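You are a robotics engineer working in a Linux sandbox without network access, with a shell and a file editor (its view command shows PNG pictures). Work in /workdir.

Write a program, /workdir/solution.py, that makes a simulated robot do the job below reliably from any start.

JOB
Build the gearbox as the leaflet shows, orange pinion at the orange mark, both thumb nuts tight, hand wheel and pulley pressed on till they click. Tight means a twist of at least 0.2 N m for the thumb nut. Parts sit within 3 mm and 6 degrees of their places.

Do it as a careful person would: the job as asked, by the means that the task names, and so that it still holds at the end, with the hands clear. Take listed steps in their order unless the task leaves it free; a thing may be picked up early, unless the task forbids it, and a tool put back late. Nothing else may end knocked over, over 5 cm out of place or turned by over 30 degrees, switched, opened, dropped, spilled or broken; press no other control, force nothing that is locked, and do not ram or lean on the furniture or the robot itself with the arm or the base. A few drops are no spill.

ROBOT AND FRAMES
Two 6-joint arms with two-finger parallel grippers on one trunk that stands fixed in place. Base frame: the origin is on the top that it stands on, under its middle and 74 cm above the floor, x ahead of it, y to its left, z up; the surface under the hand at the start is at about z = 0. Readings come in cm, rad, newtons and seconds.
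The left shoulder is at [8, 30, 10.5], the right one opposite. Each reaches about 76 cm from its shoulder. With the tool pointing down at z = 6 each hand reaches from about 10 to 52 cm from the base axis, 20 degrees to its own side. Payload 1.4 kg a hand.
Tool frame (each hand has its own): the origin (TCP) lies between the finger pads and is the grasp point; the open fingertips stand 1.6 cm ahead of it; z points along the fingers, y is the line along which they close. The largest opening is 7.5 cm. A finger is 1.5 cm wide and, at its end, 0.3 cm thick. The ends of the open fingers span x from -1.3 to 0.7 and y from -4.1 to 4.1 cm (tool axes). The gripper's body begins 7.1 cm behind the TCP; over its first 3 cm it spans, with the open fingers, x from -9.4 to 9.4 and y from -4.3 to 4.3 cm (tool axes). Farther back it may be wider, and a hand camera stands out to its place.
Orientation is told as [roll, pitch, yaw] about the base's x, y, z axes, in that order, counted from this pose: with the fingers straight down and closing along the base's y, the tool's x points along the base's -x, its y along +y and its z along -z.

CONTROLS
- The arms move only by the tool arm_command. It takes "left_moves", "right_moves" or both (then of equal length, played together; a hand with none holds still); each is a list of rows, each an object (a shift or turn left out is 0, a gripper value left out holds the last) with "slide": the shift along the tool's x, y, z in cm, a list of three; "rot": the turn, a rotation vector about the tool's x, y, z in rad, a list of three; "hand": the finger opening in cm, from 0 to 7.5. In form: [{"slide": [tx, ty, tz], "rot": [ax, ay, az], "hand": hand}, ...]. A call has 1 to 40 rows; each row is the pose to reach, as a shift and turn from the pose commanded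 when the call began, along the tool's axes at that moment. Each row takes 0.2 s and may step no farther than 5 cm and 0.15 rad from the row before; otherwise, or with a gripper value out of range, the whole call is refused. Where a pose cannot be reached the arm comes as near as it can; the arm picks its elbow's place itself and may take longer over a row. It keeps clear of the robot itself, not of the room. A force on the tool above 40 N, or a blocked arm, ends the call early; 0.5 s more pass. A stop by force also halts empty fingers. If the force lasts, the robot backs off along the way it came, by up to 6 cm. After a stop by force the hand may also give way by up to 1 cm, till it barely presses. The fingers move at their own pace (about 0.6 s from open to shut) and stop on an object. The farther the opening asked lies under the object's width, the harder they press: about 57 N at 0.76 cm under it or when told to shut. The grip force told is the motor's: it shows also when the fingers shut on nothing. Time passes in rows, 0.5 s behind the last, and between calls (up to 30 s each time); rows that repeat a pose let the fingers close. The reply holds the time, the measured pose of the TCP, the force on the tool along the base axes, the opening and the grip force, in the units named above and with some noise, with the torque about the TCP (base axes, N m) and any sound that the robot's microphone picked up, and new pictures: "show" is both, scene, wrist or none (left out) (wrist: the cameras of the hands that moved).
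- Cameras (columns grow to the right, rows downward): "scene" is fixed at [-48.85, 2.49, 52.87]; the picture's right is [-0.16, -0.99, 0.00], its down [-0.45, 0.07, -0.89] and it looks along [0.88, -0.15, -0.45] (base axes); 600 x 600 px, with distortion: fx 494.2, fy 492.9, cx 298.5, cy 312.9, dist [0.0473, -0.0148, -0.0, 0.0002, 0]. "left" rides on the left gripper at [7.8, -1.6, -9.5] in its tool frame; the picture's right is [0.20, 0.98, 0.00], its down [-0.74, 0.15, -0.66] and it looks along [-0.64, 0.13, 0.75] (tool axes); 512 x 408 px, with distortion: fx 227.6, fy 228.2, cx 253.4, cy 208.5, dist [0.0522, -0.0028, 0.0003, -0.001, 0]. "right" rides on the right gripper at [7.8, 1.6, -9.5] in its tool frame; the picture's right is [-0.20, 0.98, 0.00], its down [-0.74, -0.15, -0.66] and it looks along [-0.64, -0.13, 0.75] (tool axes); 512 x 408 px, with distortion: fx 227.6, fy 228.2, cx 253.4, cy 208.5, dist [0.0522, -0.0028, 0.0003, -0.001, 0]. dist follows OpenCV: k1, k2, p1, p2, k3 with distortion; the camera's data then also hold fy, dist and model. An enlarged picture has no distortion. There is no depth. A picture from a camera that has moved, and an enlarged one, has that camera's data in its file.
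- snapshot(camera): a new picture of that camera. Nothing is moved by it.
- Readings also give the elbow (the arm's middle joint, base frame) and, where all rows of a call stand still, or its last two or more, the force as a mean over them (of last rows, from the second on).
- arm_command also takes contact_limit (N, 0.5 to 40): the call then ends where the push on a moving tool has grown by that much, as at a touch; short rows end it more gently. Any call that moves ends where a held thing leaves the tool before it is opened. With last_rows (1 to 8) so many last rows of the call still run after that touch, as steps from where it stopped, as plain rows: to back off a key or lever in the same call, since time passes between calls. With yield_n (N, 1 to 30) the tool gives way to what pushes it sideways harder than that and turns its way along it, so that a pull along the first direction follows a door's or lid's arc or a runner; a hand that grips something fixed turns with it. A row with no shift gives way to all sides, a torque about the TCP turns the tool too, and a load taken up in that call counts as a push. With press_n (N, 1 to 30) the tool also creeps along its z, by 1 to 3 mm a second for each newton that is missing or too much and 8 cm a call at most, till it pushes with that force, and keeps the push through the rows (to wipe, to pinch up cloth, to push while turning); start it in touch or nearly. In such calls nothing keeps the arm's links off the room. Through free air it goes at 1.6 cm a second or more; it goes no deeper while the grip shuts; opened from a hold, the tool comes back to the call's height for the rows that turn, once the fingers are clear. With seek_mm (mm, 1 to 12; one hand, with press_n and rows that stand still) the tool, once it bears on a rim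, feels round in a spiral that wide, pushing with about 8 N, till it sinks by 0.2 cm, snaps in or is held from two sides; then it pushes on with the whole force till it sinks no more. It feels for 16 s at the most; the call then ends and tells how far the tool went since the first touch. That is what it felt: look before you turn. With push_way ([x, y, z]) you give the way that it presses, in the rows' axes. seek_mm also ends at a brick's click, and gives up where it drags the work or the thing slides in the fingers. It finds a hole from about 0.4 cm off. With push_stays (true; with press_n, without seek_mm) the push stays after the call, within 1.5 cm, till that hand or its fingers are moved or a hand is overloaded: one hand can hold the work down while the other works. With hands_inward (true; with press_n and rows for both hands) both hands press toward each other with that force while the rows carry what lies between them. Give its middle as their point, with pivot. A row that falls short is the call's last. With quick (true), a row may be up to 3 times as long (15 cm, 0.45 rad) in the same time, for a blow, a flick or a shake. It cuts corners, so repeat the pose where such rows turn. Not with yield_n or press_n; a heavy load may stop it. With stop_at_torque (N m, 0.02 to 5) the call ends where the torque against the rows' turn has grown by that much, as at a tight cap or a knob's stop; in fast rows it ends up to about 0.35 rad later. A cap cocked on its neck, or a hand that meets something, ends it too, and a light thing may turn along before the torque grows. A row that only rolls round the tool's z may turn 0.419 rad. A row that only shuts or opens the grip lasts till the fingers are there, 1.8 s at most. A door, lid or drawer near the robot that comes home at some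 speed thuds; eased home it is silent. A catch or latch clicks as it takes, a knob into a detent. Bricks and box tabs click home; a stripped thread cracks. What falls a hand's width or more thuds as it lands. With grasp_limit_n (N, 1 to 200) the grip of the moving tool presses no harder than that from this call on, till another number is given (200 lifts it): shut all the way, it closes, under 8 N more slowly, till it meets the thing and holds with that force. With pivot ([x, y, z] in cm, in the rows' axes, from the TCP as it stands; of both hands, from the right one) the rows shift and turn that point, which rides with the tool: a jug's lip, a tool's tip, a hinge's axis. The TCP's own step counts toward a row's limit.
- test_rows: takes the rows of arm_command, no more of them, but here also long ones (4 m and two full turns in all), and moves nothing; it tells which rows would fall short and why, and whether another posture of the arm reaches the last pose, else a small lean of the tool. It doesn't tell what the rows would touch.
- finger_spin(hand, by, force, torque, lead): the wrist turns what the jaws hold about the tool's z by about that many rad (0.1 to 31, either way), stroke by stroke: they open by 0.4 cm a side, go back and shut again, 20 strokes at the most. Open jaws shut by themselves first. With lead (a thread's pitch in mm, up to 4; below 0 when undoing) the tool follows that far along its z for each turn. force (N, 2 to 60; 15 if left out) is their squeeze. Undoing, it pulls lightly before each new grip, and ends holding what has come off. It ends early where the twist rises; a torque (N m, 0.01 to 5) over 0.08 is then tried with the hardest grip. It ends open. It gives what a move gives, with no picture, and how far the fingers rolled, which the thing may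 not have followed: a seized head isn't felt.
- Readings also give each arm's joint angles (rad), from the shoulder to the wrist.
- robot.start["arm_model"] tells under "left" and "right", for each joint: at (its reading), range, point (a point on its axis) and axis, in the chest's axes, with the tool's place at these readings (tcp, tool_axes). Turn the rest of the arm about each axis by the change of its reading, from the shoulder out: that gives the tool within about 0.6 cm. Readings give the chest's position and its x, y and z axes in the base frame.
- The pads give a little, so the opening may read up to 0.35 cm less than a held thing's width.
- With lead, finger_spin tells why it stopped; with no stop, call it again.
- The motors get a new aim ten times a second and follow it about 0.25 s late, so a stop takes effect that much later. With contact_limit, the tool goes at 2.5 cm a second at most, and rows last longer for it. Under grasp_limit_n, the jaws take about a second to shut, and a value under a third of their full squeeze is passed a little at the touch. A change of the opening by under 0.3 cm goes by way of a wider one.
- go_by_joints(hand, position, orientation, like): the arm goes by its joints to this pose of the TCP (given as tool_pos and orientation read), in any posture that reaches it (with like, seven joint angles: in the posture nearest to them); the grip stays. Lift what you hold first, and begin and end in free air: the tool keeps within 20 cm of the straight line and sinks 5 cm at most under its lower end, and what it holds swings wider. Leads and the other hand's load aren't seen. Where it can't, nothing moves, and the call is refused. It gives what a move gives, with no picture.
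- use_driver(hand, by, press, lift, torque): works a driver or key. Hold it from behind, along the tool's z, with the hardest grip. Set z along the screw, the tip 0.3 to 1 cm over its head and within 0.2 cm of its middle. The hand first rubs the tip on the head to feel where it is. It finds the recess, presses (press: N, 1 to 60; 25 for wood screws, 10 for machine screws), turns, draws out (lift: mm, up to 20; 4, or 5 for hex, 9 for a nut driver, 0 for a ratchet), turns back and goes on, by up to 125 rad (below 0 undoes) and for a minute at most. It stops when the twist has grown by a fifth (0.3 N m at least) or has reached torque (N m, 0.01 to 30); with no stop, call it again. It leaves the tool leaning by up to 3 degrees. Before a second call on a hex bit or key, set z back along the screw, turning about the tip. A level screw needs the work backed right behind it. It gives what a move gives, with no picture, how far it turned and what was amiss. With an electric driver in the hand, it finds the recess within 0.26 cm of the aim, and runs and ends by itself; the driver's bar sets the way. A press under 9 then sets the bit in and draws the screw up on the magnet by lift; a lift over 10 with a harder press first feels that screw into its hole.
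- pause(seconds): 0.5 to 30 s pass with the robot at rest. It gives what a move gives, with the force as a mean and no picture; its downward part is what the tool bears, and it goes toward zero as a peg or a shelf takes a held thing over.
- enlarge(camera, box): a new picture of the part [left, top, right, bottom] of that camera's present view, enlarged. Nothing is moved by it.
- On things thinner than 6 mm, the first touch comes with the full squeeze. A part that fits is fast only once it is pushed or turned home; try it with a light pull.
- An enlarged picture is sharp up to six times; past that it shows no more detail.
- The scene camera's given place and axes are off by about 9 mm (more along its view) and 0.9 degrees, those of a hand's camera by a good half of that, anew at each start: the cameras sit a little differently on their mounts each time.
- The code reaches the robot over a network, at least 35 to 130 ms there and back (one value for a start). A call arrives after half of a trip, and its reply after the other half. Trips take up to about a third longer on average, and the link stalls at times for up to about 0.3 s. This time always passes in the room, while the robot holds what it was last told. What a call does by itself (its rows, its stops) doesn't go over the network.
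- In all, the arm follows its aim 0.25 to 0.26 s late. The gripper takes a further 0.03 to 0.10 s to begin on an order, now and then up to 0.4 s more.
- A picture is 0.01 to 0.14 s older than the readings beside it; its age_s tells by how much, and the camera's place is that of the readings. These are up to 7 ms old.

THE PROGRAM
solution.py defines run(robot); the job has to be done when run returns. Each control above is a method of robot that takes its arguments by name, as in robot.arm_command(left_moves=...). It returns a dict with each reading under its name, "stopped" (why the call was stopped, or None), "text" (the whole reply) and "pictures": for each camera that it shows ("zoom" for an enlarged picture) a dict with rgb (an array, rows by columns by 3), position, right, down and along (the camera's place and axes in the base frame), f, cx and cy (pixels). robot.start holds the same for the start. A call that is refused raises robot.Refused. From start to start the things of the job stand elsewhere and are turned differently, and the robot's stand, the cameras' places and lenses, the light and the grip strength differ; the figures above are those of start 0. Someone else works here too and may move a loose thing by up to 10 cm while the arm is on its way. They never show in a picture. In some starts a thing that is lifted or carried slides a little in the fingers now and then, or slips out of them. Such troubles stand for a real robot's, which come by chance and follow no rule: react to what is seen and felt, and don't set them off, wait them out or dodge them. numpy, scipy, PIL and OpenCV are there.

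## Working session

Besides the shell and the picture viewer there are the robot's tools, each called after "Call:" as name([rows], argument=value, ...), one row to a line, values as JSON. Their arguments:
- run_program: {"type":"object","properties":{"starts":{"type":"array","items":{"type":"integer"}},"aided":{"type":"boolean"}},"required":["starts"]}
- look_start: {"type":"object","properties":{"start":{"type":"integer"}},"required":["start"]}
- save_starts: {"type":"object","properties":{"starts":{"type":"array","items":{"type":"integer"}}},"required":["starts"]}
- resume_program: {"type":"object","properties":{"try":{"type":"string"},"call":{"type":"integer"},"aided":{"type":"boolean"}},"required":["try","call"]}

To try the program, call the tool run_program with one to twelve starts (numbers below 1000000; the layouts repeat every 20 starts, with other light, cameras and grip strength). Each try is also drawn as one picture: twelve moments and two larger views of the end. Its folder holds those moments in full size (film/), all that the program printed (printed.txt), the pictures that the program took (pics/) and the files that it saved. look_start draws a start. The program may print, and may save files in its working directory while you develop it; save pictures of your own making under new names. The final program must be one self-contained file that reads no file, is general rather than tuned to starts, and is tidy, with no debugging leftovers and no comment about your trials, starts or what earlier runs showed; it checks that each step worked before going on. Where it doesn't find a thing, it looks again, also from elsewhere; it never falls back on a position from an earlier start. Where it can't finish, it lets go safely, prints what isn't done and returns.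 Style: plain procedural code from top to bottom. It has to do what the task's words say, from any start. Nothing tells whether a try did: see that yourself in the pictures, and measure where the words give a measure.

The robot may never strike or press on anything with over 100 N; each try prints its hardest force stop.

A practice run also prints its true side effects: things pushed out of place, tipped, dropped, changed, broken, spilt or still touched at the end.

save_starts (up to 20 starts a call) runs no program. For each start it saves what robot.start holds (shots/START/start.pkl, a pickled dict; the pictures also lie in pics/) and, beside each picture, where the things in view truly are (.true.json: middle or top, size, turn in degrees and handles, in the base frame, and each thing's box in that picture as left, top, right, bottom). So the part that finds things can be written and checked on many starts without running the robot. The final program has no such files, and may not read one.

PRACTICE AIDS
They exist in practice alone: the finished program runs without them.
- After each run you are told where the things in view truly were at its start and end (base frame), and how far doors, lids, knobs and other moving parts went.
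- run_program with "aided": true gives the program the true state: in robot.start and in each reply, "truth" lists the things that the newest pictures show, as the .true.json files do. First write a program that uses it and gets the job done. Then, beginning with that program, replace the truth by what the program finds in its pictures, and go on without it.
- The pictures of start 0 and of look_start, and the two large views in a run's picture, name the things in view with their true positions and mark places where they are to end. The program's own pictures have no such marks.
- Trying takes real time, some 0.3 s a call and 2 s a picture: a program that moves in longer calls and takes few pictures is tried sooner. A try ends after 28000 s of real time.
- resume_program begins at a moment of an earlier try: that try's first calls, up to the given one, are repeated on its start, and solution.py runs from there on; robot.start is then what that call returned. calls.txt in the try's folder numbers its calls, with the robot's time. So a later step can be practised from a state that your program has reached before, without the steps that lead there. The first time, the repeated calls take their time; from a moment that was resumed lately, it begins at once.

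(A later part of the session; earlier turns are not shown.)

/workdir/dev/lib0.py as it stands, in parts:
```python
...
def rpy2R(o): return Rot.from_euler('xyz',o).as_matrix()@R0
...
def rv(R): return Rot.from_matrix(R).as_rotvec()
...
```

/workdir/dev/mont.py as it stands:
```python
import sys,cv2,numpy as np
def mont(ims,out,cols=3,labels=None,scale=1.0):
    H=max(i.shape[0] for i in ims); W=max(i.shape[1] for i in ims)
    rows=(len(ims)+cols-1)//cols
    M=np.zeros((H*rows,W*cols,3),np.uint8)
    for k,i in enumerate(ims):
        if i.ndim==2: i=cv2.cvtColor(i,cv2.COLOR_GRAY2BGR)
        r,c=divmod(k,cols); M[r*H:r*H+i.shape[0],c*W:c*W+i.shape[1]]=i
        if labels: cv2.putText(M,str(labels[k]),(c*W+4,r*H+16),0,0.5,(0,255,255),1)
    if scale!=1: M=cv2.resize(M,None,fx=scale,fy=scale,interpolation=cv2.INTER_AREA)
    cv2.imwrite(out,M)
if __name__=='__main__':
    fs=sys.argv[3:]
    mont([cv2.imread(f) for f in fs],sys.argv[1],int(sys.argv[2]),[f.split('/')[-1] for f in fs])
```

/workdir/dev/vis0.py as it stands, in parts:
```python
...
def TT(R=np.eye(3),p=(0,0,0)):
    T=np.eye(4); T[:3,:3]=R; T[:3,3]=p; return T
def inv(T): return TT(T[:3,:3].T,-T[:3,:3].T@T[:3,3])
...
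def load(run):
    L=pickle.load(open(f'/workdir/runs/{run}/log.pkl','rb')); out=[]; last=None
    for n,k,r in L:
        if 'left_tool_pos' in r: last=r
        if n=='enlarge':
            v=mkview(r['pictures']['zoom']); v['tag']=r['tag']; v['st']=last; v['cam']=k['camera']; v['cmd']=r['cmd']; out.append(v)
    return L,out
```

```bash
cd /workdir && cat src/10_geometry.py && cat dev/lib0.py && cat dev/vis0.py && cat dev/g2.py
```

```text
"""Builds the printed gearbox as its leaflet shows.

The hand cameras find the parts and calibrate the arms on the gearbox base. Every part is measured
on the table and again in the fingers, steered over its place by eye, set in by feel and checked.
Lengths are in cm, angles in rad, poses are 4 x 4 matrices.
"""
from types import SimpleNamespace

import cv2
import numpy as np
from scipy.spatial import ConvexHull

cv2.setNumThreads(1)
DEG = np.pi / 180


class Trouble(Exception):
    """A step did not work."""


# ---------------------------------------------------------------------------------------- poses

def rot(vector):
    return cv2.Rodrigues(np.asarray(vector, float).reshape(3))[0]


def rotvec(matrix):
    return cv2.Rodrigues(np.ascontiguousarray(matrix))[0].ravel()


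def pose(place=(0, 0, 0), turn=None):
    T = np.eye(4)
    T[:3, 3] = place
    if turn is not None:
        T[:3, :3] = turn
    return T


def upright(x, y, z=0.0, yaw=0.0):
    return pose((x, y, z), rot((0, 0, yaw)))


def inverse(T):
    return pose(-T[:3, :3].T @ T[:3, 3], T[:3, :3].T)


def carry(T, points):
    return np.asarray(points, float) @ T[:3, :3].T + T[:3, 3]


def from_twist(twist):
    return pose(twist[3:], rot(twist[:3]))


def to_twist(T):
    return np.r_[rotvec(T[:3, :3]), T[:3, 3]]


def shifted(T, by):
    return pose(T[:3, 3] + by, T[:3, :3])


def heading(T):
    return np.arctan2(T[1, 0], T[0, 0])


def wrap(angle, period=2 * np.pi):
    return (angle + period / 2) % period - period / 2


def length(vector):
    return float(np.linalg.norm(vector))


# ----------------------------------------------------------------------------------- kinematics
# Joint angles count from the posture with the upper arm upright and the fingers straight down.

JOINT_AXES = np.array([[0, 0, 1], [0, 1, 0], [0, 1, 0], [0, 1, 0], [-1, 0, 0], [0, 0, -1.0]])
JOINT_POINTS = np.array([[0, 0, 0], [2, 0, 10.5], [2, 0, 36.9], [26.5, 0, 42.9], [26.5, 0, 35.5], [26.5, 0, 35.5]])
JOINT_LOW = np.array([-2.5, -1.0, -1.2, -3.0, -1.3, -2.0])
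JOINT_HIGH = np.array([2.5, 1.9, 1.35, -0.075, 1.3, 2.0])
DOWN = np.diag([-1.0, 1.0, -1.0])
TOOL_AT_ZERO = pose((22.1, 0, 18.87), DOWN)
WRIST_IN_TOOL = np.array([-4.4, 0, -16.63])
LINK_MASSES = ((1, (2, 0, 23.7), 1.5), (2, (14, 0, 42), 1.0), (3, (29, 0, 38), 0.5), (5, (26.5, 0, 28), 1.1))
STANDS = {"left": np.array([6.0, 30.0, 0.0]), "right": np.array([6.0, -30.0, 0.0])}


def link_poses(side, q):
    T, links = pose(STANDS[side]), []
    for axis, point, angle in zip(JOINT_AXES, JOINT_POINTS, q):
        turn = rot(axis * angle)
        T = T @ pose(point - turn @ point, turn)
        links.append(T)
    return links


def forward(side, q):
    return link_poses(side, q)[-1] @ TOOL_AT_ZERO


def joint_lines(links):
    axes = np.array([T[:3, :3] @ axis for T, axis in zip(links, JOINT_AXES)])
    return axes, np.array([carry(T, point) for T, point in zip(links, JOINT_POINTS)])


def backward(side, T):
    """The joint angles for a tool pose, or None beyond the arm's length."""
    wrist = carry(T, WRIST_IN_TOOL) - STANDS[side]
    swing = np.arctan2(wrist[1], wrist[0])
    M = rot((0, 0, -swing)) @ T[:3, :3] @ DOWN
    pitch, roll, spin = np.arctan2(M[0, 2], M[2, 2]), np.arcsin(np.clip(M[1, 2], -1, 1)), -np.arctan2(M[1, 0], M[1, 1])
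    out, up = np.hypot(wrist[0], wrist[1]) + 7.4 * np.sin(pitch) - 2, wrist[2] + 7.4 * np.cos(pitch) - 10.5
    upper, lower = 26.4, np.hypot(24.5, 6)
    cosine = (out * out + up * up - upper * upper - lower * lower) / (2 * upper * lower)
    if abs(cosine) > 1:
        return None
    bend = np.arccos(cosine)
    shoulder = np.arctan2(out, up) - np.arctan2(lower * np.sin(bend), upper + lower * cosine)
    elbow = bend - np.arctan2(24.5, 6)
    return np.array([swing, shoulder, elbow, pitch - shoulder - elbow, roll, spin])


def within_limits(q, margin=0.0):
    return q is not None and bool(np.all(q > JOINT_LOW + margin) and np.all(q < JOINT_HIGH - margin))


def weight_torques(side, q):
    links = link_poses(side, q)
    axes, points = joint_lines(links)
    torques = np.zeros(6)
    for link, centre, mass in LINK_MASSES:
        lever = carry(links[link], centre) - points[:link + 1]
        torques[:link + 1] += 0.0981 * mass * (axes[:link + 1, 1] * lever[:, 0] - axes[:link + 1, 0] * lever[:, 1])
    return torques


def tool_turn(yaw, lean=0.0, roll=0.0):
    """Fingers down, the camera behind them as seen along yaw, the tips swung ahead by lean."""
    return rot((0, 0, yaw)) @ rot((0, -lean, 0)) @ rot((roll, 0, 0)) @ DOWN
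import numpy as np, cv2, time, pickle, os
from scipy.spatial.transform import Rotation as Rot
R0=np.diag([-1.,1,-1])
def rpy2R(o): return Rot.from_euler('xyz',o).as_matrix()@R0
def R2rpy(R): return Rot.from_matrix(R@R0).as_euler('xyz')
def rv(R): return Rot.from_matrix(R).as_rotvec()
def ex(v): return Rot.from_rotvec(v).as_matrix()
LOG=[]
class S: pass
def init(robot):
    S.robot=robot; S.last=robot.start; S.cmd={}
    for h in('left','right'):
        S.cmd[h]=meas(h)
    LOG.append(('start',{},robot.start))
def meas(h): return np.array(S.last[h+'_tool_pos'],float), rpy2R(S.last[h+'_orientation'])
def call(name,tag=None,**kw):
    t=time.time()
    r=getattr(S.robot,name)(**kw)
    if 'left_tool_pos' in r: S.last=r
    r['wall']=time.time()-t; r['cmd']=dict(S.cmd); r['tag']=tag
    LOG.append((name,kw,r))
    return r
def move(h,p,R=None,hand=None,step=3.0,rstep=0.12,hold=0,tag=None,**kw):
    p0,Ra=S.cmd[h]; p=np.array(p,float)
    if R is None: R=Ra
    d=Ra.T@(p-p0); w=rv(Ra.T@R)
    n=int(max(1,np.ceil(np.linalg.norm(d)/step),np.ceil(np.linalg.norm(w)/rstep)))
    if n+hold>40:
        move(h,(p0+p)/2,Ra@ex(w/2),hand,step,rstep,0,tag,**kw)
        return move(h,p,R,hand,step,rstep,hold,tag,**kw)
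    rows=[{'slide':list(map(float,d*min(i,n)/n)),'rot':list(map(float,w*min(i,n)/n))} for i in range(1,n+1+hold)]
    if hand is not None:
        for r in rows: r['hand']=hand
    S.cmd[h]=(p,R)
    return call('arm_command',tag=tag,**{h+'_moves':rows},**kw)
def err(h):
    p,R=meas(h); pc,Rc=S.cmd[h]
    return np.round(p-pc,2), np.round(np.degrees(rv(R@Rc.T)),2)
def save(): pickle.dump(LOG,open('log.pkl','wb'))
import numpy as np, cv2, pickle
from scipy.spatial.transform import Rotation as Rot
from lib0 import rpy2R, ex, rv
np.set_printoptions(precision=3,suppress=True,linewidth=170)
def TT(R=np.eye(3),p=(0,0,0)):
    T=np.eye(4); T[:3,:3]=R; T[:3,3]=p; return T
def inv(T): return TT(T[:3,:3].T,-T[:3,:3].T@T[:3,3])
def ap(T,P): return np.asarray(P,float)@T[:3,:3].T+T[:3,3]
def d2T(d): return TT(ex(d[:3]),d[3:])
def T2d(T): return np.r_[rv(T[:3,:3]),T[:3,3]]
def Rz(a): return ex([0,0,a])
def mkview(p):
    R=np.stack([p['right'],p['down'],p['along']],1); U,_,V=np.linalg.svd(R)
    return dict(img=p['rgb'].astype(np.float32),f=p['f'],c=np.array([p['cx'],p['cy']]),T=TT(U@V,p['position']))
def proj(v,Pc): return Pc[...,:2]/Pc[...,2:]*v['f']+v['c']
def sample(img,xy):
    sh=xy.shape[:-1]; a=xy.reshape(sh[0],-1,2).astype(np.float32)
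    return cv2.remap(img,a[...,0],a[...,1],cv2.INTER_LINEAR,borderMode=cv2.BORDER_REPLICATE).reshape(*sh,-1)
def seg(a,b,n):
    a=np.array(a,float);b=np.array(b,float); t=((np.arange(n)+.5)/n)[:,None]
    return a+(b-a)*t,np.tile((b-a)/np.linalg.norm(b-a),(n,1))
def circ(c,r,n):
    a=(np.arange(n)+.5)*2*np.pi/n; z=0*a
    return np.array(c)+r*np.stack([np.cos(a),np.sin(a),z],1),np.stack([-np.sin(a),np.cos(a),z],1)
def sil(c,r,z0,z1,eye,n):
    d=eye[:2]-np.array(c[:2]); a0=np.arctan2(d[1],d[0]); da=np.arccos(min(r/np.linalg.norm(d),1)); out=[]
    for s in(1,-1):
        x,y=np.array(c[:2])+r*np.array([np.cos(a0+s*da),np.sin(a0+s*da)])
        out.append(seg([x,y,z0],[x,y,z1],n) if s>0 else seg([x,y,z1],[x,y,z0],n))
    return np.vstack([o[0] for o in out]),np.vstack([o[1] for o in out])
def outline(c,r,z0,z1,eye,n):
    P,D=circ([c[0],c[1],z0],r,n); front=np.einsum('ij,ij->i',(P-[c[0],c[1],0])[:,:2],(eye-P)[:,:2])>0
    P[~front,2]=z1
    return P,D
def normals(v,T,P,D):
    uv=proj(v,ap(T,P)); t=proj(v,ap(T,P+1e-3*D))-uv; t/=np.linalg.norm(t,axis=1,keepdims=True)+1e-12
    return uv,np.stack([-t[:,1],t[:,0]],1),t
def profiles(v,uv,n,t,reach,img=None):
    s=np.arange(-reach-1,reach+1.01,.5)
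    xy=uv[:,None,None]+s[None,:,None,None]*n[:,None,None]+np.array([-1.5,0,1.5])[None,None,:,None]*t[:,None,None]
    pr=sample(v['img'] if img is None else img,xy).mean(2)
    return s[2:-2],pr[:,4:]-pr[:,:-4],pr
def draw(v,uv,k=2,col=None,img=None):
    im=cv2.resize(np.clip(v['img'][...,::-1],0,255).astype(np.uint8),None,fx=k,fy=k,interpolation=cv2.INTER_CUBIC) if img is None else img
    for i,(x,y) in enumerate(uv):
        if abs(x)<1e4 and abs(y)<1e4: cv2.circle(im,(int(((x+.5)*k-.5)*16),int(((y+.5)*k-.5)*16)),14,(0,0,255) if col is None else col[i] if isinstance(col,list) else col,-1,cv2.LINE_AA,4)
    return im
def load(run):
    L=pickle.load(open(f'/workdir/runs/{run}/log.pkl','rb')); out=[]; last=None
    for n,k,r in L:
        if 'left_tool_pos' in r: last=r
        if n=='enlarge':
            v=mkview(r['pictures']['zoom']); v['tag']=r['tag']; v['st']=last; v['cam']=k['camera']; v['cmd']=r['cmd']; out.append(v)
    return L,out
from vis0 import *
from mont import mont
from scipy.optimize import least_squares
import sys
G=dict(pitch=3.64,stud=10.2,rb=0.9,zb=1.6,top=7.4,lx=-6.6,ly=-2.9,lw=2.0,lh=0.8,rs=0.4)
def model(eye,g=G):
    C=[(-12.2,-4),(12.2,-4),(12.2,4),(-12.2,4)]; parts=[]
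    for i in range(4): parts.append((seg([*C[i],1.2],[*C[(i+1)%4],1.2],60 if i%2==0 else 24),'plate'))
    C=[(g['lx']+a*g['lw'],g['ly']+b*g['lh']) for a,b in((-1,-1),(1,-1),(1,1),(-1,1))]
    for i in range(4): parts.append((seg([*C[i],1.2],[*C[(i+1)%4],1.2],12 if i%2==0 else 5),'warm'))
    for k in range(4): parts.append((outline([(k-1.5)*g['pitch'],0],g['rb'],1.2,g['zb']-0.02,eye,24),'warm'))
    for s in(-1,1):
        parts.append((sil([s*g['stud'],0],g['rs'],1.8,5.4,eye,10),'any'))
        parts.append((circ([s*g['stud'],0,g['top']],0.3,10),'any'))
    return np.vstack([p[0][0] for p in parts]),np.vstack([p[0][1] for p in parts]),np.concatenate([[p[1]]*len(p[0][0]) for p in parts])
def edges(v,T,reach,g=G):
    eye=inv(T)[:3,3]; P,D,kind=model(eye,g); uv,n,t=normals(v,T,P,D)
    s,gr,pr=profiles(v,uv,n,t,reach)
    # n points to the ... side
    mag=np.linalg.norm(gr,axis=2)
    sgn=-1
    red=(gr[...,0]-gr[...,1])*sgn
    warm=(gr[...,0]-gr[...,2])*sgn
    resp=np.where((kind=='any')[:,None],mag*.5,np.where((kind=='plate')[:,None],np.clip(red,0,None)*3,np.clip(warm,0,None)))
    resp*=-1*-1
    i=np.argmax(resp*np.exp(-.5*(s/reach/.8)**2),1); i=np.clip(i,1,len(s)-2); r=np.arange(len(i))
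    a,b,c=resp[r,i-1],resp[r,i],resp[r,i+1]
    off=s[i]+.5*np.clip(.5*(a-c)/np.minimum(a-2*b+c,-1e-6),-1,1)
    H,W=v['img'].shape[:2]
    ok=(uv>3).all(1)&(uv<[W-4,H-4]).all(1)&(b>6)&(pr.sum(2).min(1)>(0.0))
    return P,n,uv+n*off[:,None],ok,kind
def fit(v,T,reaches=(10,6,4,3,2,2)):
    for reach in reaches:
        P,n,e,ok,kind=edges(v,T,reach)
        w=np.where(kind=='any',.5,1)
        f=lambda d:(((proj(v,ap(T@d2T(d),P))-e)*n).sum(1)*w)[ok]
        r=least_squares(f,np.zeros(6),loss='cauchy',f_scale=max(.3,reach/6)); T=T@d2T(r.x)
    return T,(P,n,e,ok,kind),np.median(abs(r.fun))
def init(v,TB):
    T=inv(v['T'])@TB; im=v['img']
    m=((im[...,0]-im[...,2])/(im.sum(2)+30)>.2).astype(np.float32)
    m=cv2.GaussianBlur(m,(0,0),2.5)
    P=np.vstack([circ([(k-1.5)*3.64,0,1.6],.65,8)[0] for k in range(4)]+[np.array([[x,y,1.2] for x in(-8.3,-7.5,-6.6,-5.7,-4.9) for y in(-3.5,-2.3)])])
    best=(-1,)
    for rz in np.arange(-6,6.1,1.5):
      for sc in(.92,.96,1,1.04,1.08):
        T1=d2T(np.r_[0,0,np.radians(rz),0,0,0])@T; c=T1[:3,3].copy(); T1[:3,3]*=sc
        g=np.radians(np.arange(-8,8.1,.5)); A=np.array([[a,b,0] for a in g for b in g]); Rs=Rot.from_rotvec(A).as_matrix()
        uv=proj(v,np.einsum('kij,nj->kni',Rs,ap(T1,P)))
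        scs=sample(m,uv)[...,0].mean(1); k=scs.argmax()
        if scs[k]>best[0]: best=(scs[k],TT(Rs[k])@T1)
    return best[1]
if __name__=='__main__':
    out={}
    for run in ('007_start8','007_start21','007_start14','007_start4'):
        L,V=load(run); B=L[0][2]['truth'][0]; TB=TT(Rz(np.radians(B['yaw'])),[*B['centre'][:2],0]); ims=[]; res=[]
        for v in V:
            if v['tag'][0] not in('pose','back'): continue
            T,(P,n,e,ok,kind),md=fit(v,init(v,TB))
            Tc=TB@inv(T); res.append(dict(tag=v['tag'],Tc=Tc,Tr=v['T'],st=v['st'],md=md,T=T,n=ok.sum(),cmd=v['cmd']))
            if run=='007_start8': print(v['tag'],ok.sum(),'%.2f'%md,Tc[:3,3]-v['T'][:3,3],np.degrees(rv(Tc[:3,:3]@v['T'][:3,:3].T)))
            ims.append(draw(v,proj(v,ap(T,P[ok])),k=1))
        mont(ims[:6],f'pics/{run}.png',3); out[run]=(TB,res)
    pickle.dump(out,open('dev/g2.pkl','wb'))
```

```bash
cd /workdir && ls pics start0/pics shots/0 shots/0/pics runs/008_start12/pics | head -100; cat dev/mont.py; cat dev/g5.py; cat dev/g7.py; cat dev/e3.py; cat dev/e4.py
```

```text
pics:
007_start14.png
007_start21.png
007_start4.png
007_start8.png
a.png
b.png
c.png
d.png
leaf.png
m0.png
m12.png
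m16.png
m4.png
m8.png

runs/008_start12/pics:
000_left.json
000_left.png
000_right.json
000_right.png
000_scene.json
000_scene.png
005_zoom.json
005_zoom.png
006_zoom.json
006_zoom.png
008_zoom.json
008_zoom.png
009_zoom.json
009_zoom.png
014_zoom.json
014_zoom.png
015_zoom.json
015_zoom.png
017_zoom.json
017_zoom.png
018_zoom.json
018_zoom.png
023_zoom.json
023_zoom.png
024_zoom.json
024_zoom.png
027_zoom.json
027_zoom.png
028_zoom.json
028_zoom.png
030_zoom.json
030_zoom.png
032_zoom.json
032_zoom.png
035_zoom.json
035_zoom.png
037_zoom.json
037_zoom.png

shots/0:
pics
start.pkl

shots/0/pics:
000_left.json
000_left.png
000_left.true.json
000_right.json
000_right.png
000_right.true.json
000_scene.json
000_scene.png
000_scene.true.json

start0/pics:
000_left.json
000_left.png
000_right.json
000_right.png
000_scene.json
000_scene.png
import sys,cv2,numpy as np
def mont(ims,out,cols=3,labels=None,scale=1.0):
    H=max(i.shape[0] for i in ims); W=max(i.shape[1] for i in ims)
    rows=(len(ims)+cols-1)//cols
    M=np.zeros((H*rows,W*cols,3),np.uint8)
    for k,i in enumerate(ims):
        if i.ndim==2: i=cv2.cvtColor(i,cv2.COLOR_GRAY2BGR)
        r,c=divmod(k,cols); M[r*H:r*H+i.shape[0],c*W:c*W+i.shape[1]]=i
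        if labels: cv2.putText(M,str(labels[k]),(c*W+4,r*H+16),0,0.5,(0,255,255),1)
    if scale!=1: M=cv2.resize(M,None,fx=scale,fy=scale,interpolation=cv2.INTER_AREA)
    cv2.imwrite(out,M)
if __name__=='__main__':
    fs=sys.argv[3:]
    mont([cv2.imread(f) for f in fs],sys.argv[1],int(sys.argv[2]),[f.split('/')[-1] for f in fs])
from g2 import *
from kin import *
out=pickle.load(open('dev/g4.pkl','rb'))
for run,(TB,res) in out.items():
    for h in('left','right'):
        R=[r for r in res if r['tag'][1]==h and ik(h,TT(r['cmd'][h][1],r['cmd'][h][0])) is not None and ik(h,tool(r['st'],h)) is not None and r['n']>200 and r['md']<.3]
        if len(R)<12: continue
        for r in R:
            r['X']=inv(tool(r['st'],h))@r['Tr']; r['q']=ik(h,tool(r['st'],h)); r['tau']=gravity(h,r['q']); r['lag']=ik(h,TT(r['cmd'][h][1],r['cmd'][h][0]))-r['q']
            assert abs(r['q']-canon(h,r['st'][h+'_joint angles'])).max()<.01
        X=R[0]['X']
        for mode in (0,2):
            def f(x,full=False):
                o=[]
                for r in R:
                    q=r['q']+np.radians(x[:6]+(mode>0)*x[15:21]*r['tau']+(mode>1)*x[21:27]*np.tanh(r['lag']/.005))
                    Tt=fk(h,q); Tp=Tt@X@d2T(np.r_[np.radians(x[6:9]),x[9:12]]); To=TB@d2T([0,0,np.radians(x[12]),x[13],x[14],0])@inv(r['T'])
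                    E=To@inv(Tp); pt=ap(Tt,[0,0,8]); o.append(np.r_[np.degrees(rv(E[:3,:3])),(ap(E,pt)-pt)*10])
                if full: return np.array(o)
                return np.r_[np.ravel(o)/np.tile([.1]*3+[.3]*3,len(o)),x/np.r_[[3]*6,.5,.5,.5,.5,.5,1,.3,.03,.03,[1]*12]]
            s=least_squares(f,np.zeros(27),loss='soft_l1'); x=s.x
            print(run,h,len(R),mode,'rms',f(x,1).std(0),'off',x[:6].round(1),'cam',x[6:12].round(2), *(['flex',x[15:21].round(2)] if mode else []),*(['bl',x[21:].round(2)] if mode>1 else []))
        if run=='007_start21' and h=='right':
            for r,e in zip(R,f(x,1)): print(r['tag'],e.round(2),np.degrees(r['lag']).round(2))
import json,glob,pickle,collections
from kin import *
lay=collections.defaultdict(dict); sizes={}
for f in glob.glob('shots/*/pics/*.true.json'):
    s=int(f.split('/')[1])
    for t in json.load(open(f))['things']:
        lay[s%20][(t['name'],round(t['centre'][0]),round(t['centre'][1]))]=t
        sizes.setdefault(t['name'],set()).add((tuple(t['size']),t['tilt'],tuple(t['foot_top_z']),t['centre'][2],str([k for k in t if k not in('name','centre','size','yaw','tilt','foot_top_z','box')])))
for k,v in sizes.items(): print(k,v)
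LO=np.array([-2.58,-1.536,.035-1.571,-1.536-1.571,.035-1.571,-2.06]); HI=np.array([2.58,2.06,3.054-1.571,-.035,1.536,2.06])
def lean(h,p):
    a=np.arctan2(p[1]-(30 if h=='left' else -30),p[0]-6)
    for l in range(0,75,5):
        q=ik(h,TT(rpy2R([0,-np.radians(l),a]),p))
        if q is not None and (q>LO+.05).all() and (q<HI-.05).all() and q[2]>-1.0: return l
    return 99
if __name__=='__main__':
  for z in (2,6,10,14,18): print(z,[(r,lean('right',[6+r,-30,z])) for r in (8,12,20,30,38,42,46,50,54,58,62,66,70)])
  for s in range(20):
    T=list(lay[s].values()); B=[t for t in T if t['name']=='gearbox base'][0]; a=np.radians(B['yaw'])
    o=' base '+str([[lean(h,[B['centre'][0]+x*np.cos(a),B['centre'][1]+x*np.sin(a),10]) for x in(-10.2,10.2)] for h in('left','right')])
    d=collections.defaultdict(list)
    for t in T:
        if t is not B: d[t['name'].split()[-1] if t['name']!='output gear' else 'out'].append('%d/%d'%tuple(lean(h,[*t['centre'][:2],t['foot_top_z'][1]+2]) for h in('left','right')))
    print(s,o,' '.join(k+' '+','.join(v) for k,v in d.items()))
  pickle.dump(dict(lay),open('dev/lay.pkl','wb'))
def zoom(h,P,rad,tag):
    """enlarge around world point P"""
    p,R=meas(h); sg=1 if h=='right' else -1
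    c=p+R@np.array([7.8,1.6*sg,-9.5])
    A=np.array([[-0.2*sg,0.98,0],[-0.74,-0.15*sg,-0.66],[-0.64,-0.13*sg,0.75]])@R.T
    q=A@(np.array(P)-c); u=253.4+227.6*q[0]/q[2]; v=208.5+227.6*q[1]/q[2]; r=227.6*rad/q[2]
    b=[max(0,u-r),max(0,v-.8*r),min(512,u+r),min(408,v+.8*r)]
    return call('enlarge',camera=h,box=[int(x) for x in b],tag=tag)
def run(robot):
    init(robot)
    B=[t for t in robot.start['truth'] if t['name']=='gearbox base'][0]
    c=np.array(B['centre']); c[2]=1.2
    rng=np.random.default_rng(1)
    for h in ('left','right'):
        sg=1 if h=='left' else -1
        home=S.cmd[h]
        d=c[:2]-np.array([6,30*sg]); yaw0=np.arctan2(d[1],d[0])
        move(h,home[0]+[0,0,4])
        move(h,[c[0],c[1],16],rpy2R([0,0,yaw0]),hold=2)
        for g in (7.5,4,2,0.8,0,7.5):
            move(h,S.cmd[h][0],hand=g,hold=3)
            call('enlarge',camera=h,box=[0,0,512,408],tag=('full',h,g))
            call('enlarge',camera=h,box=[160,120,360,280],tag=('fing',h,g))
        for k in range(10):
            p=c+[*rng.uniform(-5,5,2),rng.uniform(9,14)]
            R=Rot.from_euler('z',yaw0+rng.uniform(-1,1)).as_matrix()@rpy2R([rng.uniform(-.1,.1),rng.uniform(-.4,.05),0])
            move(h,p,R,hold=2)
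            call('enlarge',camera=h,box=[40,0,472,260],tag=('pose',h,k))
        p0=c+[0,0,11]; R=rpy2R([0,0,yaw0]); move(h,p0,R)
        for k,(dp,dr) in enumerate([([2,0,0],[0,0,0]),([-2,0,0],[0,0,0]),([0,2,0],[0,0,0]),([0,-2,0],[0,0,0]),([0,0,2],[0,0,0]),([0,0,-2],[0,0,0]),([0,0,0],[.15,0,0]),([0,0,0],[-.15,0,0]),([0,0,0],[0,.15,0]),([0,0,0],[0,-.15,0]),([0,0,0],[0,0,.15]),([0,0,0],[0,0,-.15])]):
            move(h,p0+R@np.array(dp)*[1,1,1],R@ex(dr)); move(h,p0,R,hold=2)
            call('enlarge',camera=h,box=[40,0,472,260],tag=('back',h,k))
        move(h,[c[0],c[1],16]); move(h,home[0]+[0,0,4],home[1])
    save()
def zs(P,rad,tag):
    c=S.robot.start['pictures']['scene']; q=np.array([c['right'],c['down'],c['along']])@(np.array(P)-c['position'])
    u=c['cx']+c['f']*q[0]/q[2]; v=c['cy']+c['f']*q[1]/q[2]; r=c['f']*rad/q[2]
    return call('enlarge',camera='scene',box=[int(np.clip(x,0,600)) for x in (u-r,v-r,u+r,v+r)],tag=tag)
def run(robot):
    init(robot); h='right'
    for yaw in (0,-1.5,1.5):
        move(h,[30,-45,12],rpy2R([0,0,yaw*0.5-0.3]));
        move(h,[30,-45,12],rpy2R([0,0,yaw-(0.4 if yaw>0 else 0)]),hold=2)
        for g in (7.5,2):
            move(h,S.cmd[h][0],hand=g,hold=3)
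            zs(meas(h)[0]+[0,0,7],15,('big',yaw,g)); zs(meas(h)[0]+[0,0,1.5],6,('tip',yaw,g))
    for g,b in ((7.5,[150,150,235,218]),(7.5,[275,130,360,198]),(3,[195,140,315,236]),(0,[215,140,300,208])):
        move(h,S.cmd[h][0],hand=g,hold=3)
        call('enlarge',camera=h,box=b,tag=('w',g))
    save()
```

View /workdir/start0/pics/000_scene.png

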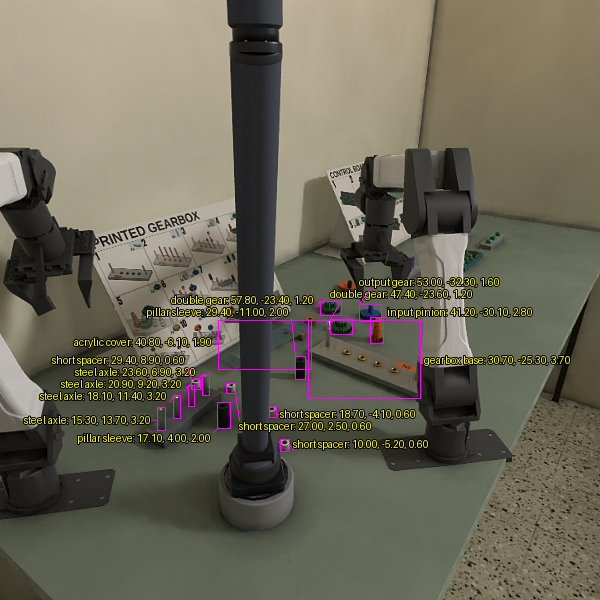

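```bash
cd /workdir && python3 dev/mont.py pics/a.png 3 runs/004_start8/pics/0{0,1,2}*_{left,right,zoom}.png 2>&1 | tail -3; ls runs/004_start8/pics runs/004_start16/pics runs/003_start8/pics | grep png | tr '\n' ' '; cat dev/e2.py; cat dev/e1.py
```

```text
    H=max(i.shape[0] for i in ims); W=max(i.shape[1] for i in ims)
          ^^^^^^^
AttributeError: 'NoneType' object has no attribute 'shape'
000_left.png 000_right.png 000_scene.png 005_left.png 006_zoom.png 007_zoom.png 000_left.png 000_right.png 000_scene.png 001_zoom.png 002_zoom.png 003_zoom.png 004_zoom.png 005_zoom.png 006_zoom.png 007_zoom.png 008_zoom.png 009_zoom.png 010_zoom.png 011_zoom.png 012_zoom.png 000_left.png 000_right.png 000_scene.png 001_zoom.png 002_zoom.png 003_zoom.png 004_zoom.png 005_zoom.png 006_zoom.png 007_zoom.png 008_zoom.png 009_zoom.png 010_zoom.png 011_zoom.png 012_zoom.png def run(robot):
    init(robot)
    c=robot.start['pictures']['scene']
    if abs(c['position'][0]-115.25)<3:
        pts=[(147,388),(320,443),(433,463),(535,465),(238,510),(410,400),(311,402),(272,262),(310,278),(238,375),(200,315),(365,355)]
    else:
        pts=[(425,368),(398,324),(422,274),(500,286),(327,256),(252,272),(235,197),(340,194),(280,318),(170,345),(120,215),(83,303)]
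    for x,y in pts:
        call('enlarge',camera='scene',box=[x-38,y-38,x+38,y+38])
    save()
def run(robot):
    init(robot)
    print(os.getcwd(), os.listdir('.'), os.path.exists('/workdir/dev'))
    h='left'
    def rep(t,r): print(t, 'wall %.2f'%r['wall'], r['time'], err(h), r[h+'_wrist_force'], r[h+'_joint angles'], r['stopped'])
    R=rpy2R([0,0,-0.8])
    r=move(h,[30,8,13],R); rep('go',r)
    print(r['text'])
    r=call('pause',seconds=1); rep('pause',r)
    r=call('pause',seconds=2); rep('pause',r)
    r=call('snapshot',camera=h,tag='s1'); print(r['wall'],r['text'])
    r=call('enlarge',camera=h,box=[128,0,384,204],tag='z1'); print(r['wall'],r['pictures']['zoom']['rgb'].shape)
    r=call('enlarge',camera=h,box=[200,60,285,145],tag='z2'); print(r['wall'],r['pictures']['zoom']['rgb'].shape)
    for ax in range(3):
        for sgn in [1]*8+[-1]*12+[1]*4:
            d=np.zeros(3); d[ax]=0.1*sgn
            r=move(h,S.cmd[h][0]+d); print(ax,sgn,'wall %.2f'%r['wall'],r['time'],np.round(S.cmd[h][0],2),r[h+'_tool_pos'],r[h+'_orientation'],r[h+'_wrist_force'],r[h+'_joint angles'])
    save()
```

View /workdir/pics/leaf.png

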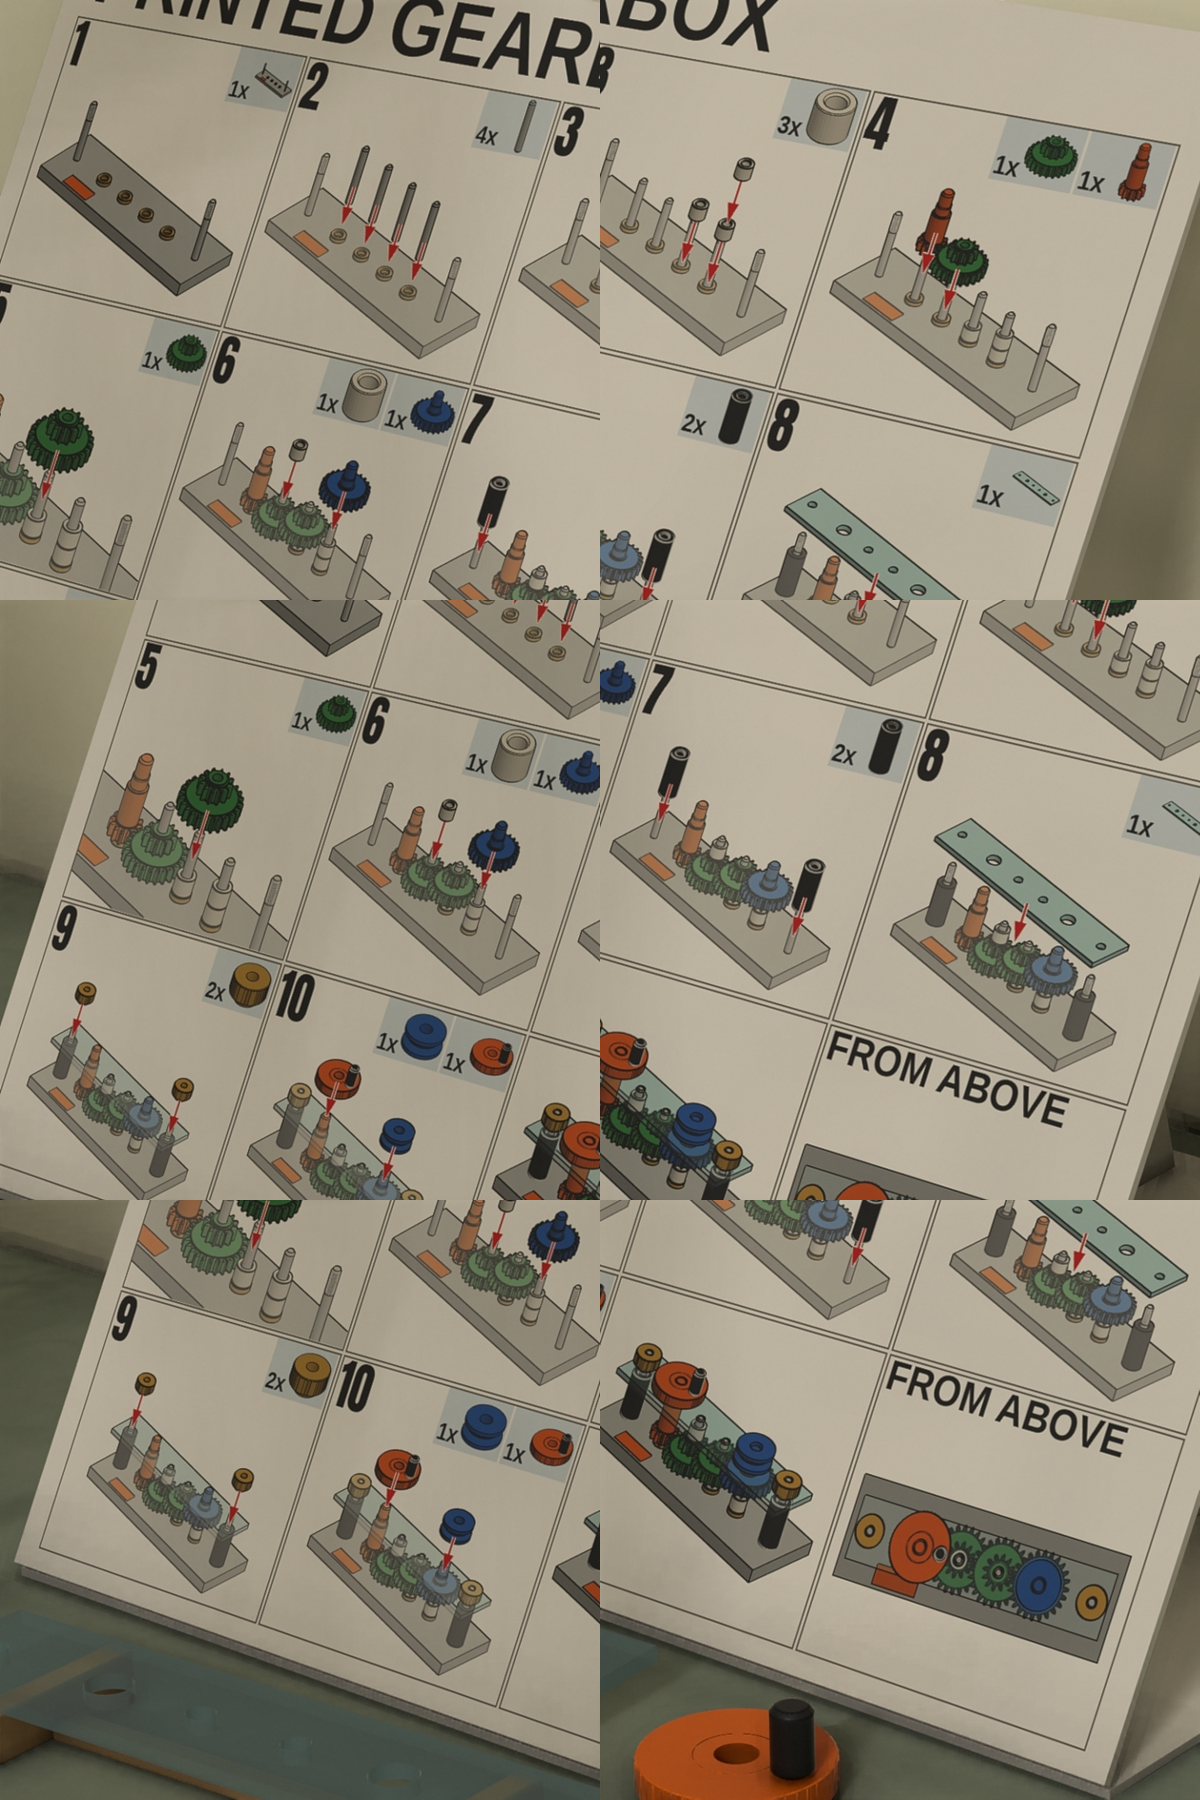

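View /workdir/pics/007_start8.png

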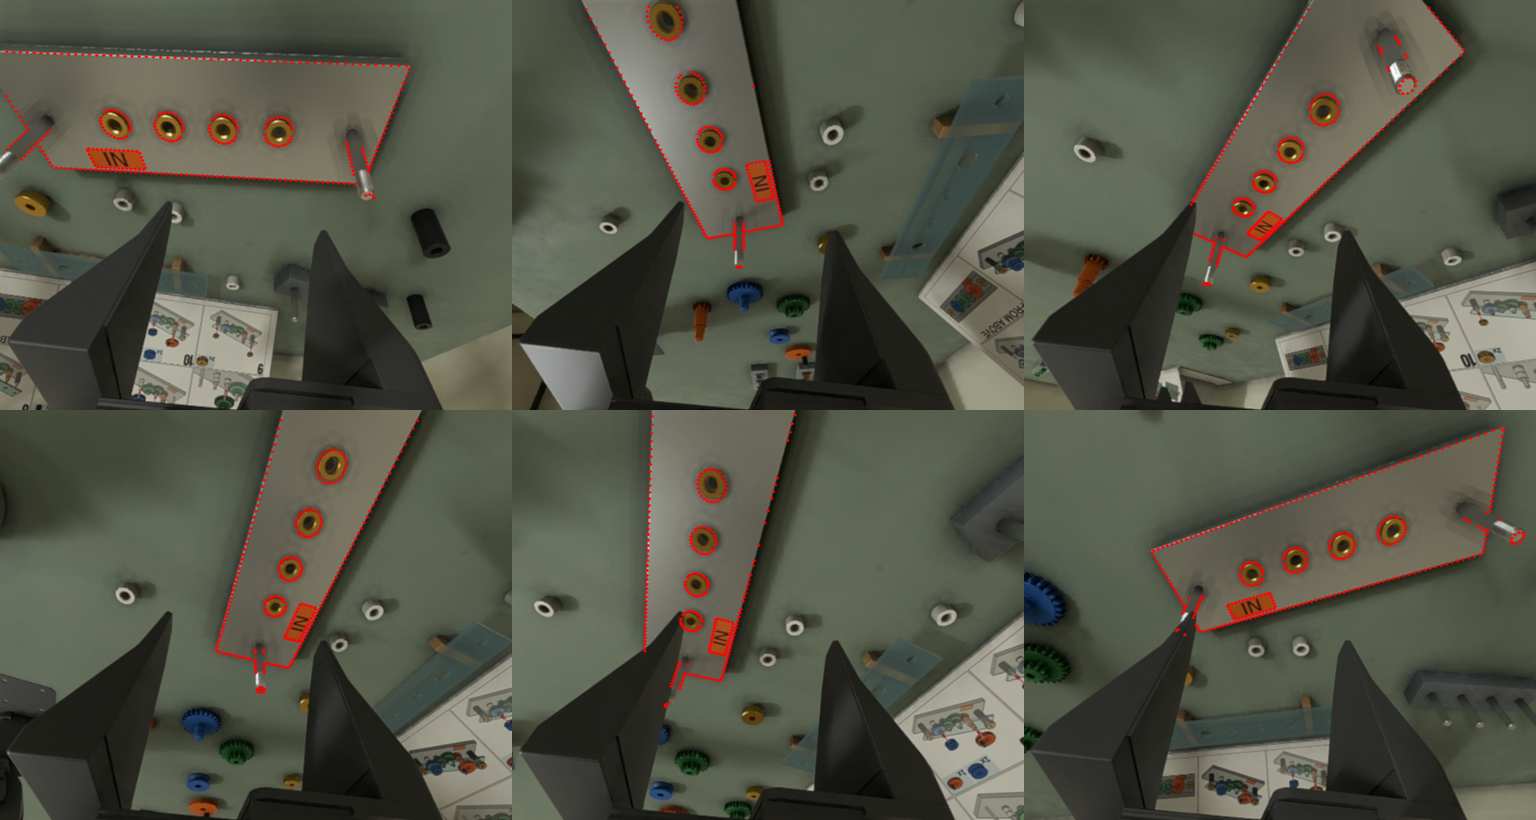

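```bash
cd /workdir && cat > /tmp/a.py <<'E'
import sys; sys.path.insert(0,'/workdir/dev')
from vis0 import *
from mont import mont
L,V=load('007_start8')
ims=[];lab=[]
for v in V:
    if v['tag'][0] in('full','fing') and v['tag'][1]=='right' and v['tag'][2] in (7.5,2,0):
        ims.append(np.clip(255*(v['img'][...,::-1]/255)**.7,0,255).astype(np.uint8)); lab.append(str(v['tag']))
mont([ims[i] for i in (0,2,4,1,3,5)],'pics/a.png',3,[lab[i] for i in (0,2,4,1,3,5)])
r=[x for x in L if x[0]=='enlarge'][0][2]
print({k:(v if k!='rgb' else v.shape) for k,v in r['pictures']['zoom'].items()}); print(r.keys()); print(r['text'])
print({k:(v if k!='rgb' else v.shape) for k,v in L[0][2]['pictures']['left'].items()})
print(L[1][2]['text'])
E
python3 /tmp/a.py
```

```text
{'position': array([19.22, 12.56, 25.57]), 'right': array([ 0.598,  0.802, -0.007]), 'down': array([ 0.604, -0.444,  0.662]), 'along': array([ 0.528, -0.4  , -0.749]), 'f': 237.7, 'cx': 252.9, 'cy': 209.1, 'age_s': 0.021, 'rgb': (410, 512, 3)}
dict_keys(['stopped', 'text', '1.04 times; it has an f, cx and cy of its own', 'truth', 'pictures', 'wall', 'cmd', 'tag'])
1.04 times; it has an f, cx and cy of its own
{'position': array([32.05, 27.9 , 21.04]), 'right': array([-0.207,  0.978, -0.01 ]), 'down': array([0.744, 0.164, 0.647]), 'along': array([ 0.635,  0.127, -0.762]), 'f': 227.6, 'cx': 253.4, 'cy': 208.5, 'fy': 228.2, 'dist': array([ 0.052, -0.003,  0.   , -0.001,  0.   ]), 'model': 'radial', 'age_s': 0.029, 'rgb': (408, 512, 3)}
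time: 1.0
left_tool_pos: [39.96, 29.4, 14.97]
left_orientation: [-0.012, -0.012, 0.003]
left_wrist_force: [-4.3, -0.3, -3.4]
left_wrist_torque: [0.05, -0.08, 0.04]
left_finger_gap: 7.5
left_grasp_force: 0.1
left_joint angles: [0.01, 0.442, 0.0, 1.182, 1.506, 1.559, 0.014]
left_elbow: [19.06, 30.2, 34.15]
right_tool_pos: [39.83, -29.54, 12.22]
right_orientation: [0.01, 0.018, -0.004]
right_wrist_force: [0.0, -0.2, 0.4]
right_wrist_torque: [0.01, -0.01, 0.0]
right_finger_gap: 7.49
right_grasp_force: 0.1
right_joint angles: [0.007, 0.452, 0.0, 1.283, 1.424, 1.56, 0.012]
right_elbow: [19.37, -29.8, 34.18]
left joints allow a turn about the tool's z of: [0.0, 0.0]
chest position: [0.01, 0.01, 10.5]
chest axes: [[1.0, 0.0, 0.0], [0.0, 1.0, 0.0], [0.0, 0.0, 1.0]]
```

View /workdir/pics/a.png

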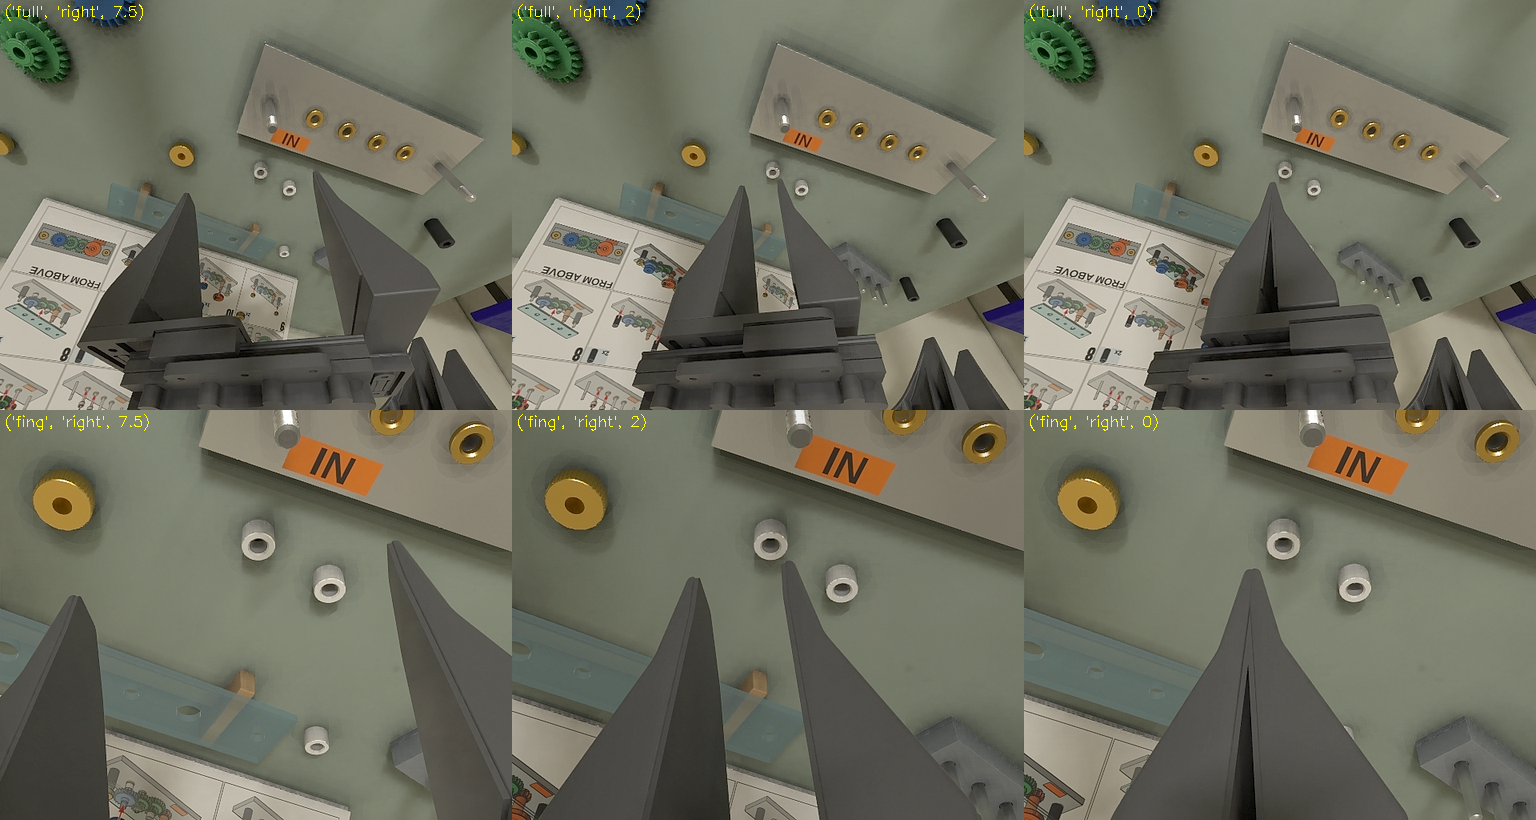

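```bash
cd /workdir && cat > /tmp/a.py <<'E'
import sys; sys.path.insert(0,'/workdir/dev')
from vis0 import *
np.set_printoptions(precision=6)
L,V=load('007_start8')
r=[x for x in L if x[0]=='enlarge'][0][2]
print({k:(v if k!='rgb' else v.shape) for k,v in r['pictures']['zoom'].items()})
print({k:(v if k!='rgb' else v.shape) for k,v in L[0][2]['pictures']['left'].items()})
for v in V[:16]:
    h=v['cam']; T=TT(rpy2R(v['st'][h+'_orientation']),v['st'][h+'_tool_pos']); X=inv(T)@v['T']; print(v['tag'],X[:3,3].round(3),np.degrees(rv(X[:3,:3])).round(2),v['f'],v['c'])
E
python3 /tmp/a.py
```

```text
{'position': array([19.22, 12.56, 25.57]), 'right': array([ 0.5977,  0.8017, -0.0074]), 'down': array([ 0.6036, -0.4439,  0.6623]), 'along': array([ 0.5277, -0.4002, -0.7492]), 'f': 237.7, 'cx': 252.9, 'cy': 209.1, 'age_s': 0.021, 'rgb': (410, 512, 3)}
{'position': array([32.05, 27.9 , 21.04]), 'right': array([-0.2071,  0.9782, -0.0102]), 'down': array([0.7443, 0.1642, 0.6473]), 'along': array([ 0.6349,  0.1265, -0.7622]), 'f': 227.6, 'cx': 253.4, 'cy': 208.5, 'fy': 228.2, 'dist': array([ 0.0522, -0.0028,  0.0003, -0.001 ,  0.    ]), 'model': 'radial', 'age_s': 0.029, 'rgb': (408, 512, 3)}
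('full', 'left', 7.5) [ 7.793 -1.68  -9.542] [-34.31 -27.98  74.68] 237.7 [252.9 209.1]
('fing', 'left', 7.5) [ 7.786 -1.686 -9.542] [-34.31 -27.98  74.68] 587.9 [239.1 226.3]
('full', 'left', 4) [ 7.815 -1.678 -9.537] [-34.32 -28.03  74.69] 237.7 [252.9 209.1]
('fing', 'left', 4) [ 7.815 -1.678 -9.537] [-34.32 -28.03  74.69] 587.9 [239.1 226.3]
('full', 'left', 2) [ 7.826 -1.68  -9.527] [-34.33 -28.04  74.65] 237.7 [252.9 209.1]
('fing', 'left', 2) [ 7.826 -1.68  -9.527] [-34.34 -28.04  74.65] 587.9 [239.1 226.3]
('full', 'left', 0.8) [ 7.812 -1.68  -9.527] [-34.35 -28.07  74.68] 237.7 [252.9 209.1]
('fing', 'left', 0.8) [ 7.812 -1.68  -9.527] [-34.35 -28.07  74.68] 587.9 [239.1 226.3]
('full', 'left', 0) [ 7.836 -1.672 -9.527] [-34.35 -28.1   74.72] 237.7 [252.9 209.1]
('fing', 'left', 0) [ 7.836 -1.672 -9.527] [-34.35 -28.1   74.72] 587.9 [239.1 226.3]
('full', 'left', 7.5) [ 7.792 -1.694 -9.532] [-34.3 -28.   74.7] 237.7 [252.9 209.1]
('fing', 'left', 7.5) [ 7.792 -1.694 -9.532] [-34.3 -28.   74.7] 587.9 [239.1 226.3]
('pose', 'left', 0) [ 7.863 -1.611 -9.539] [-34.3  -28.03  74.64] 281.5 [252.4 248.5]
('pose', 'left', 1) [ 7.766 -1.676 -9.515] [-34.31 -28.12  74.83] 281.5 [252.4 248.5]
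('pose', 'left', 2) [ 7.817 -1.705 -9.533] [-34.31 -27.98  74.73] 281.5 [252.4 248.5]
('pose', 'left', 3) [ 7.818 -1.707 -9.485] [-34.43 -27.99  74.77] 281.5 [252.4 248.5]
```

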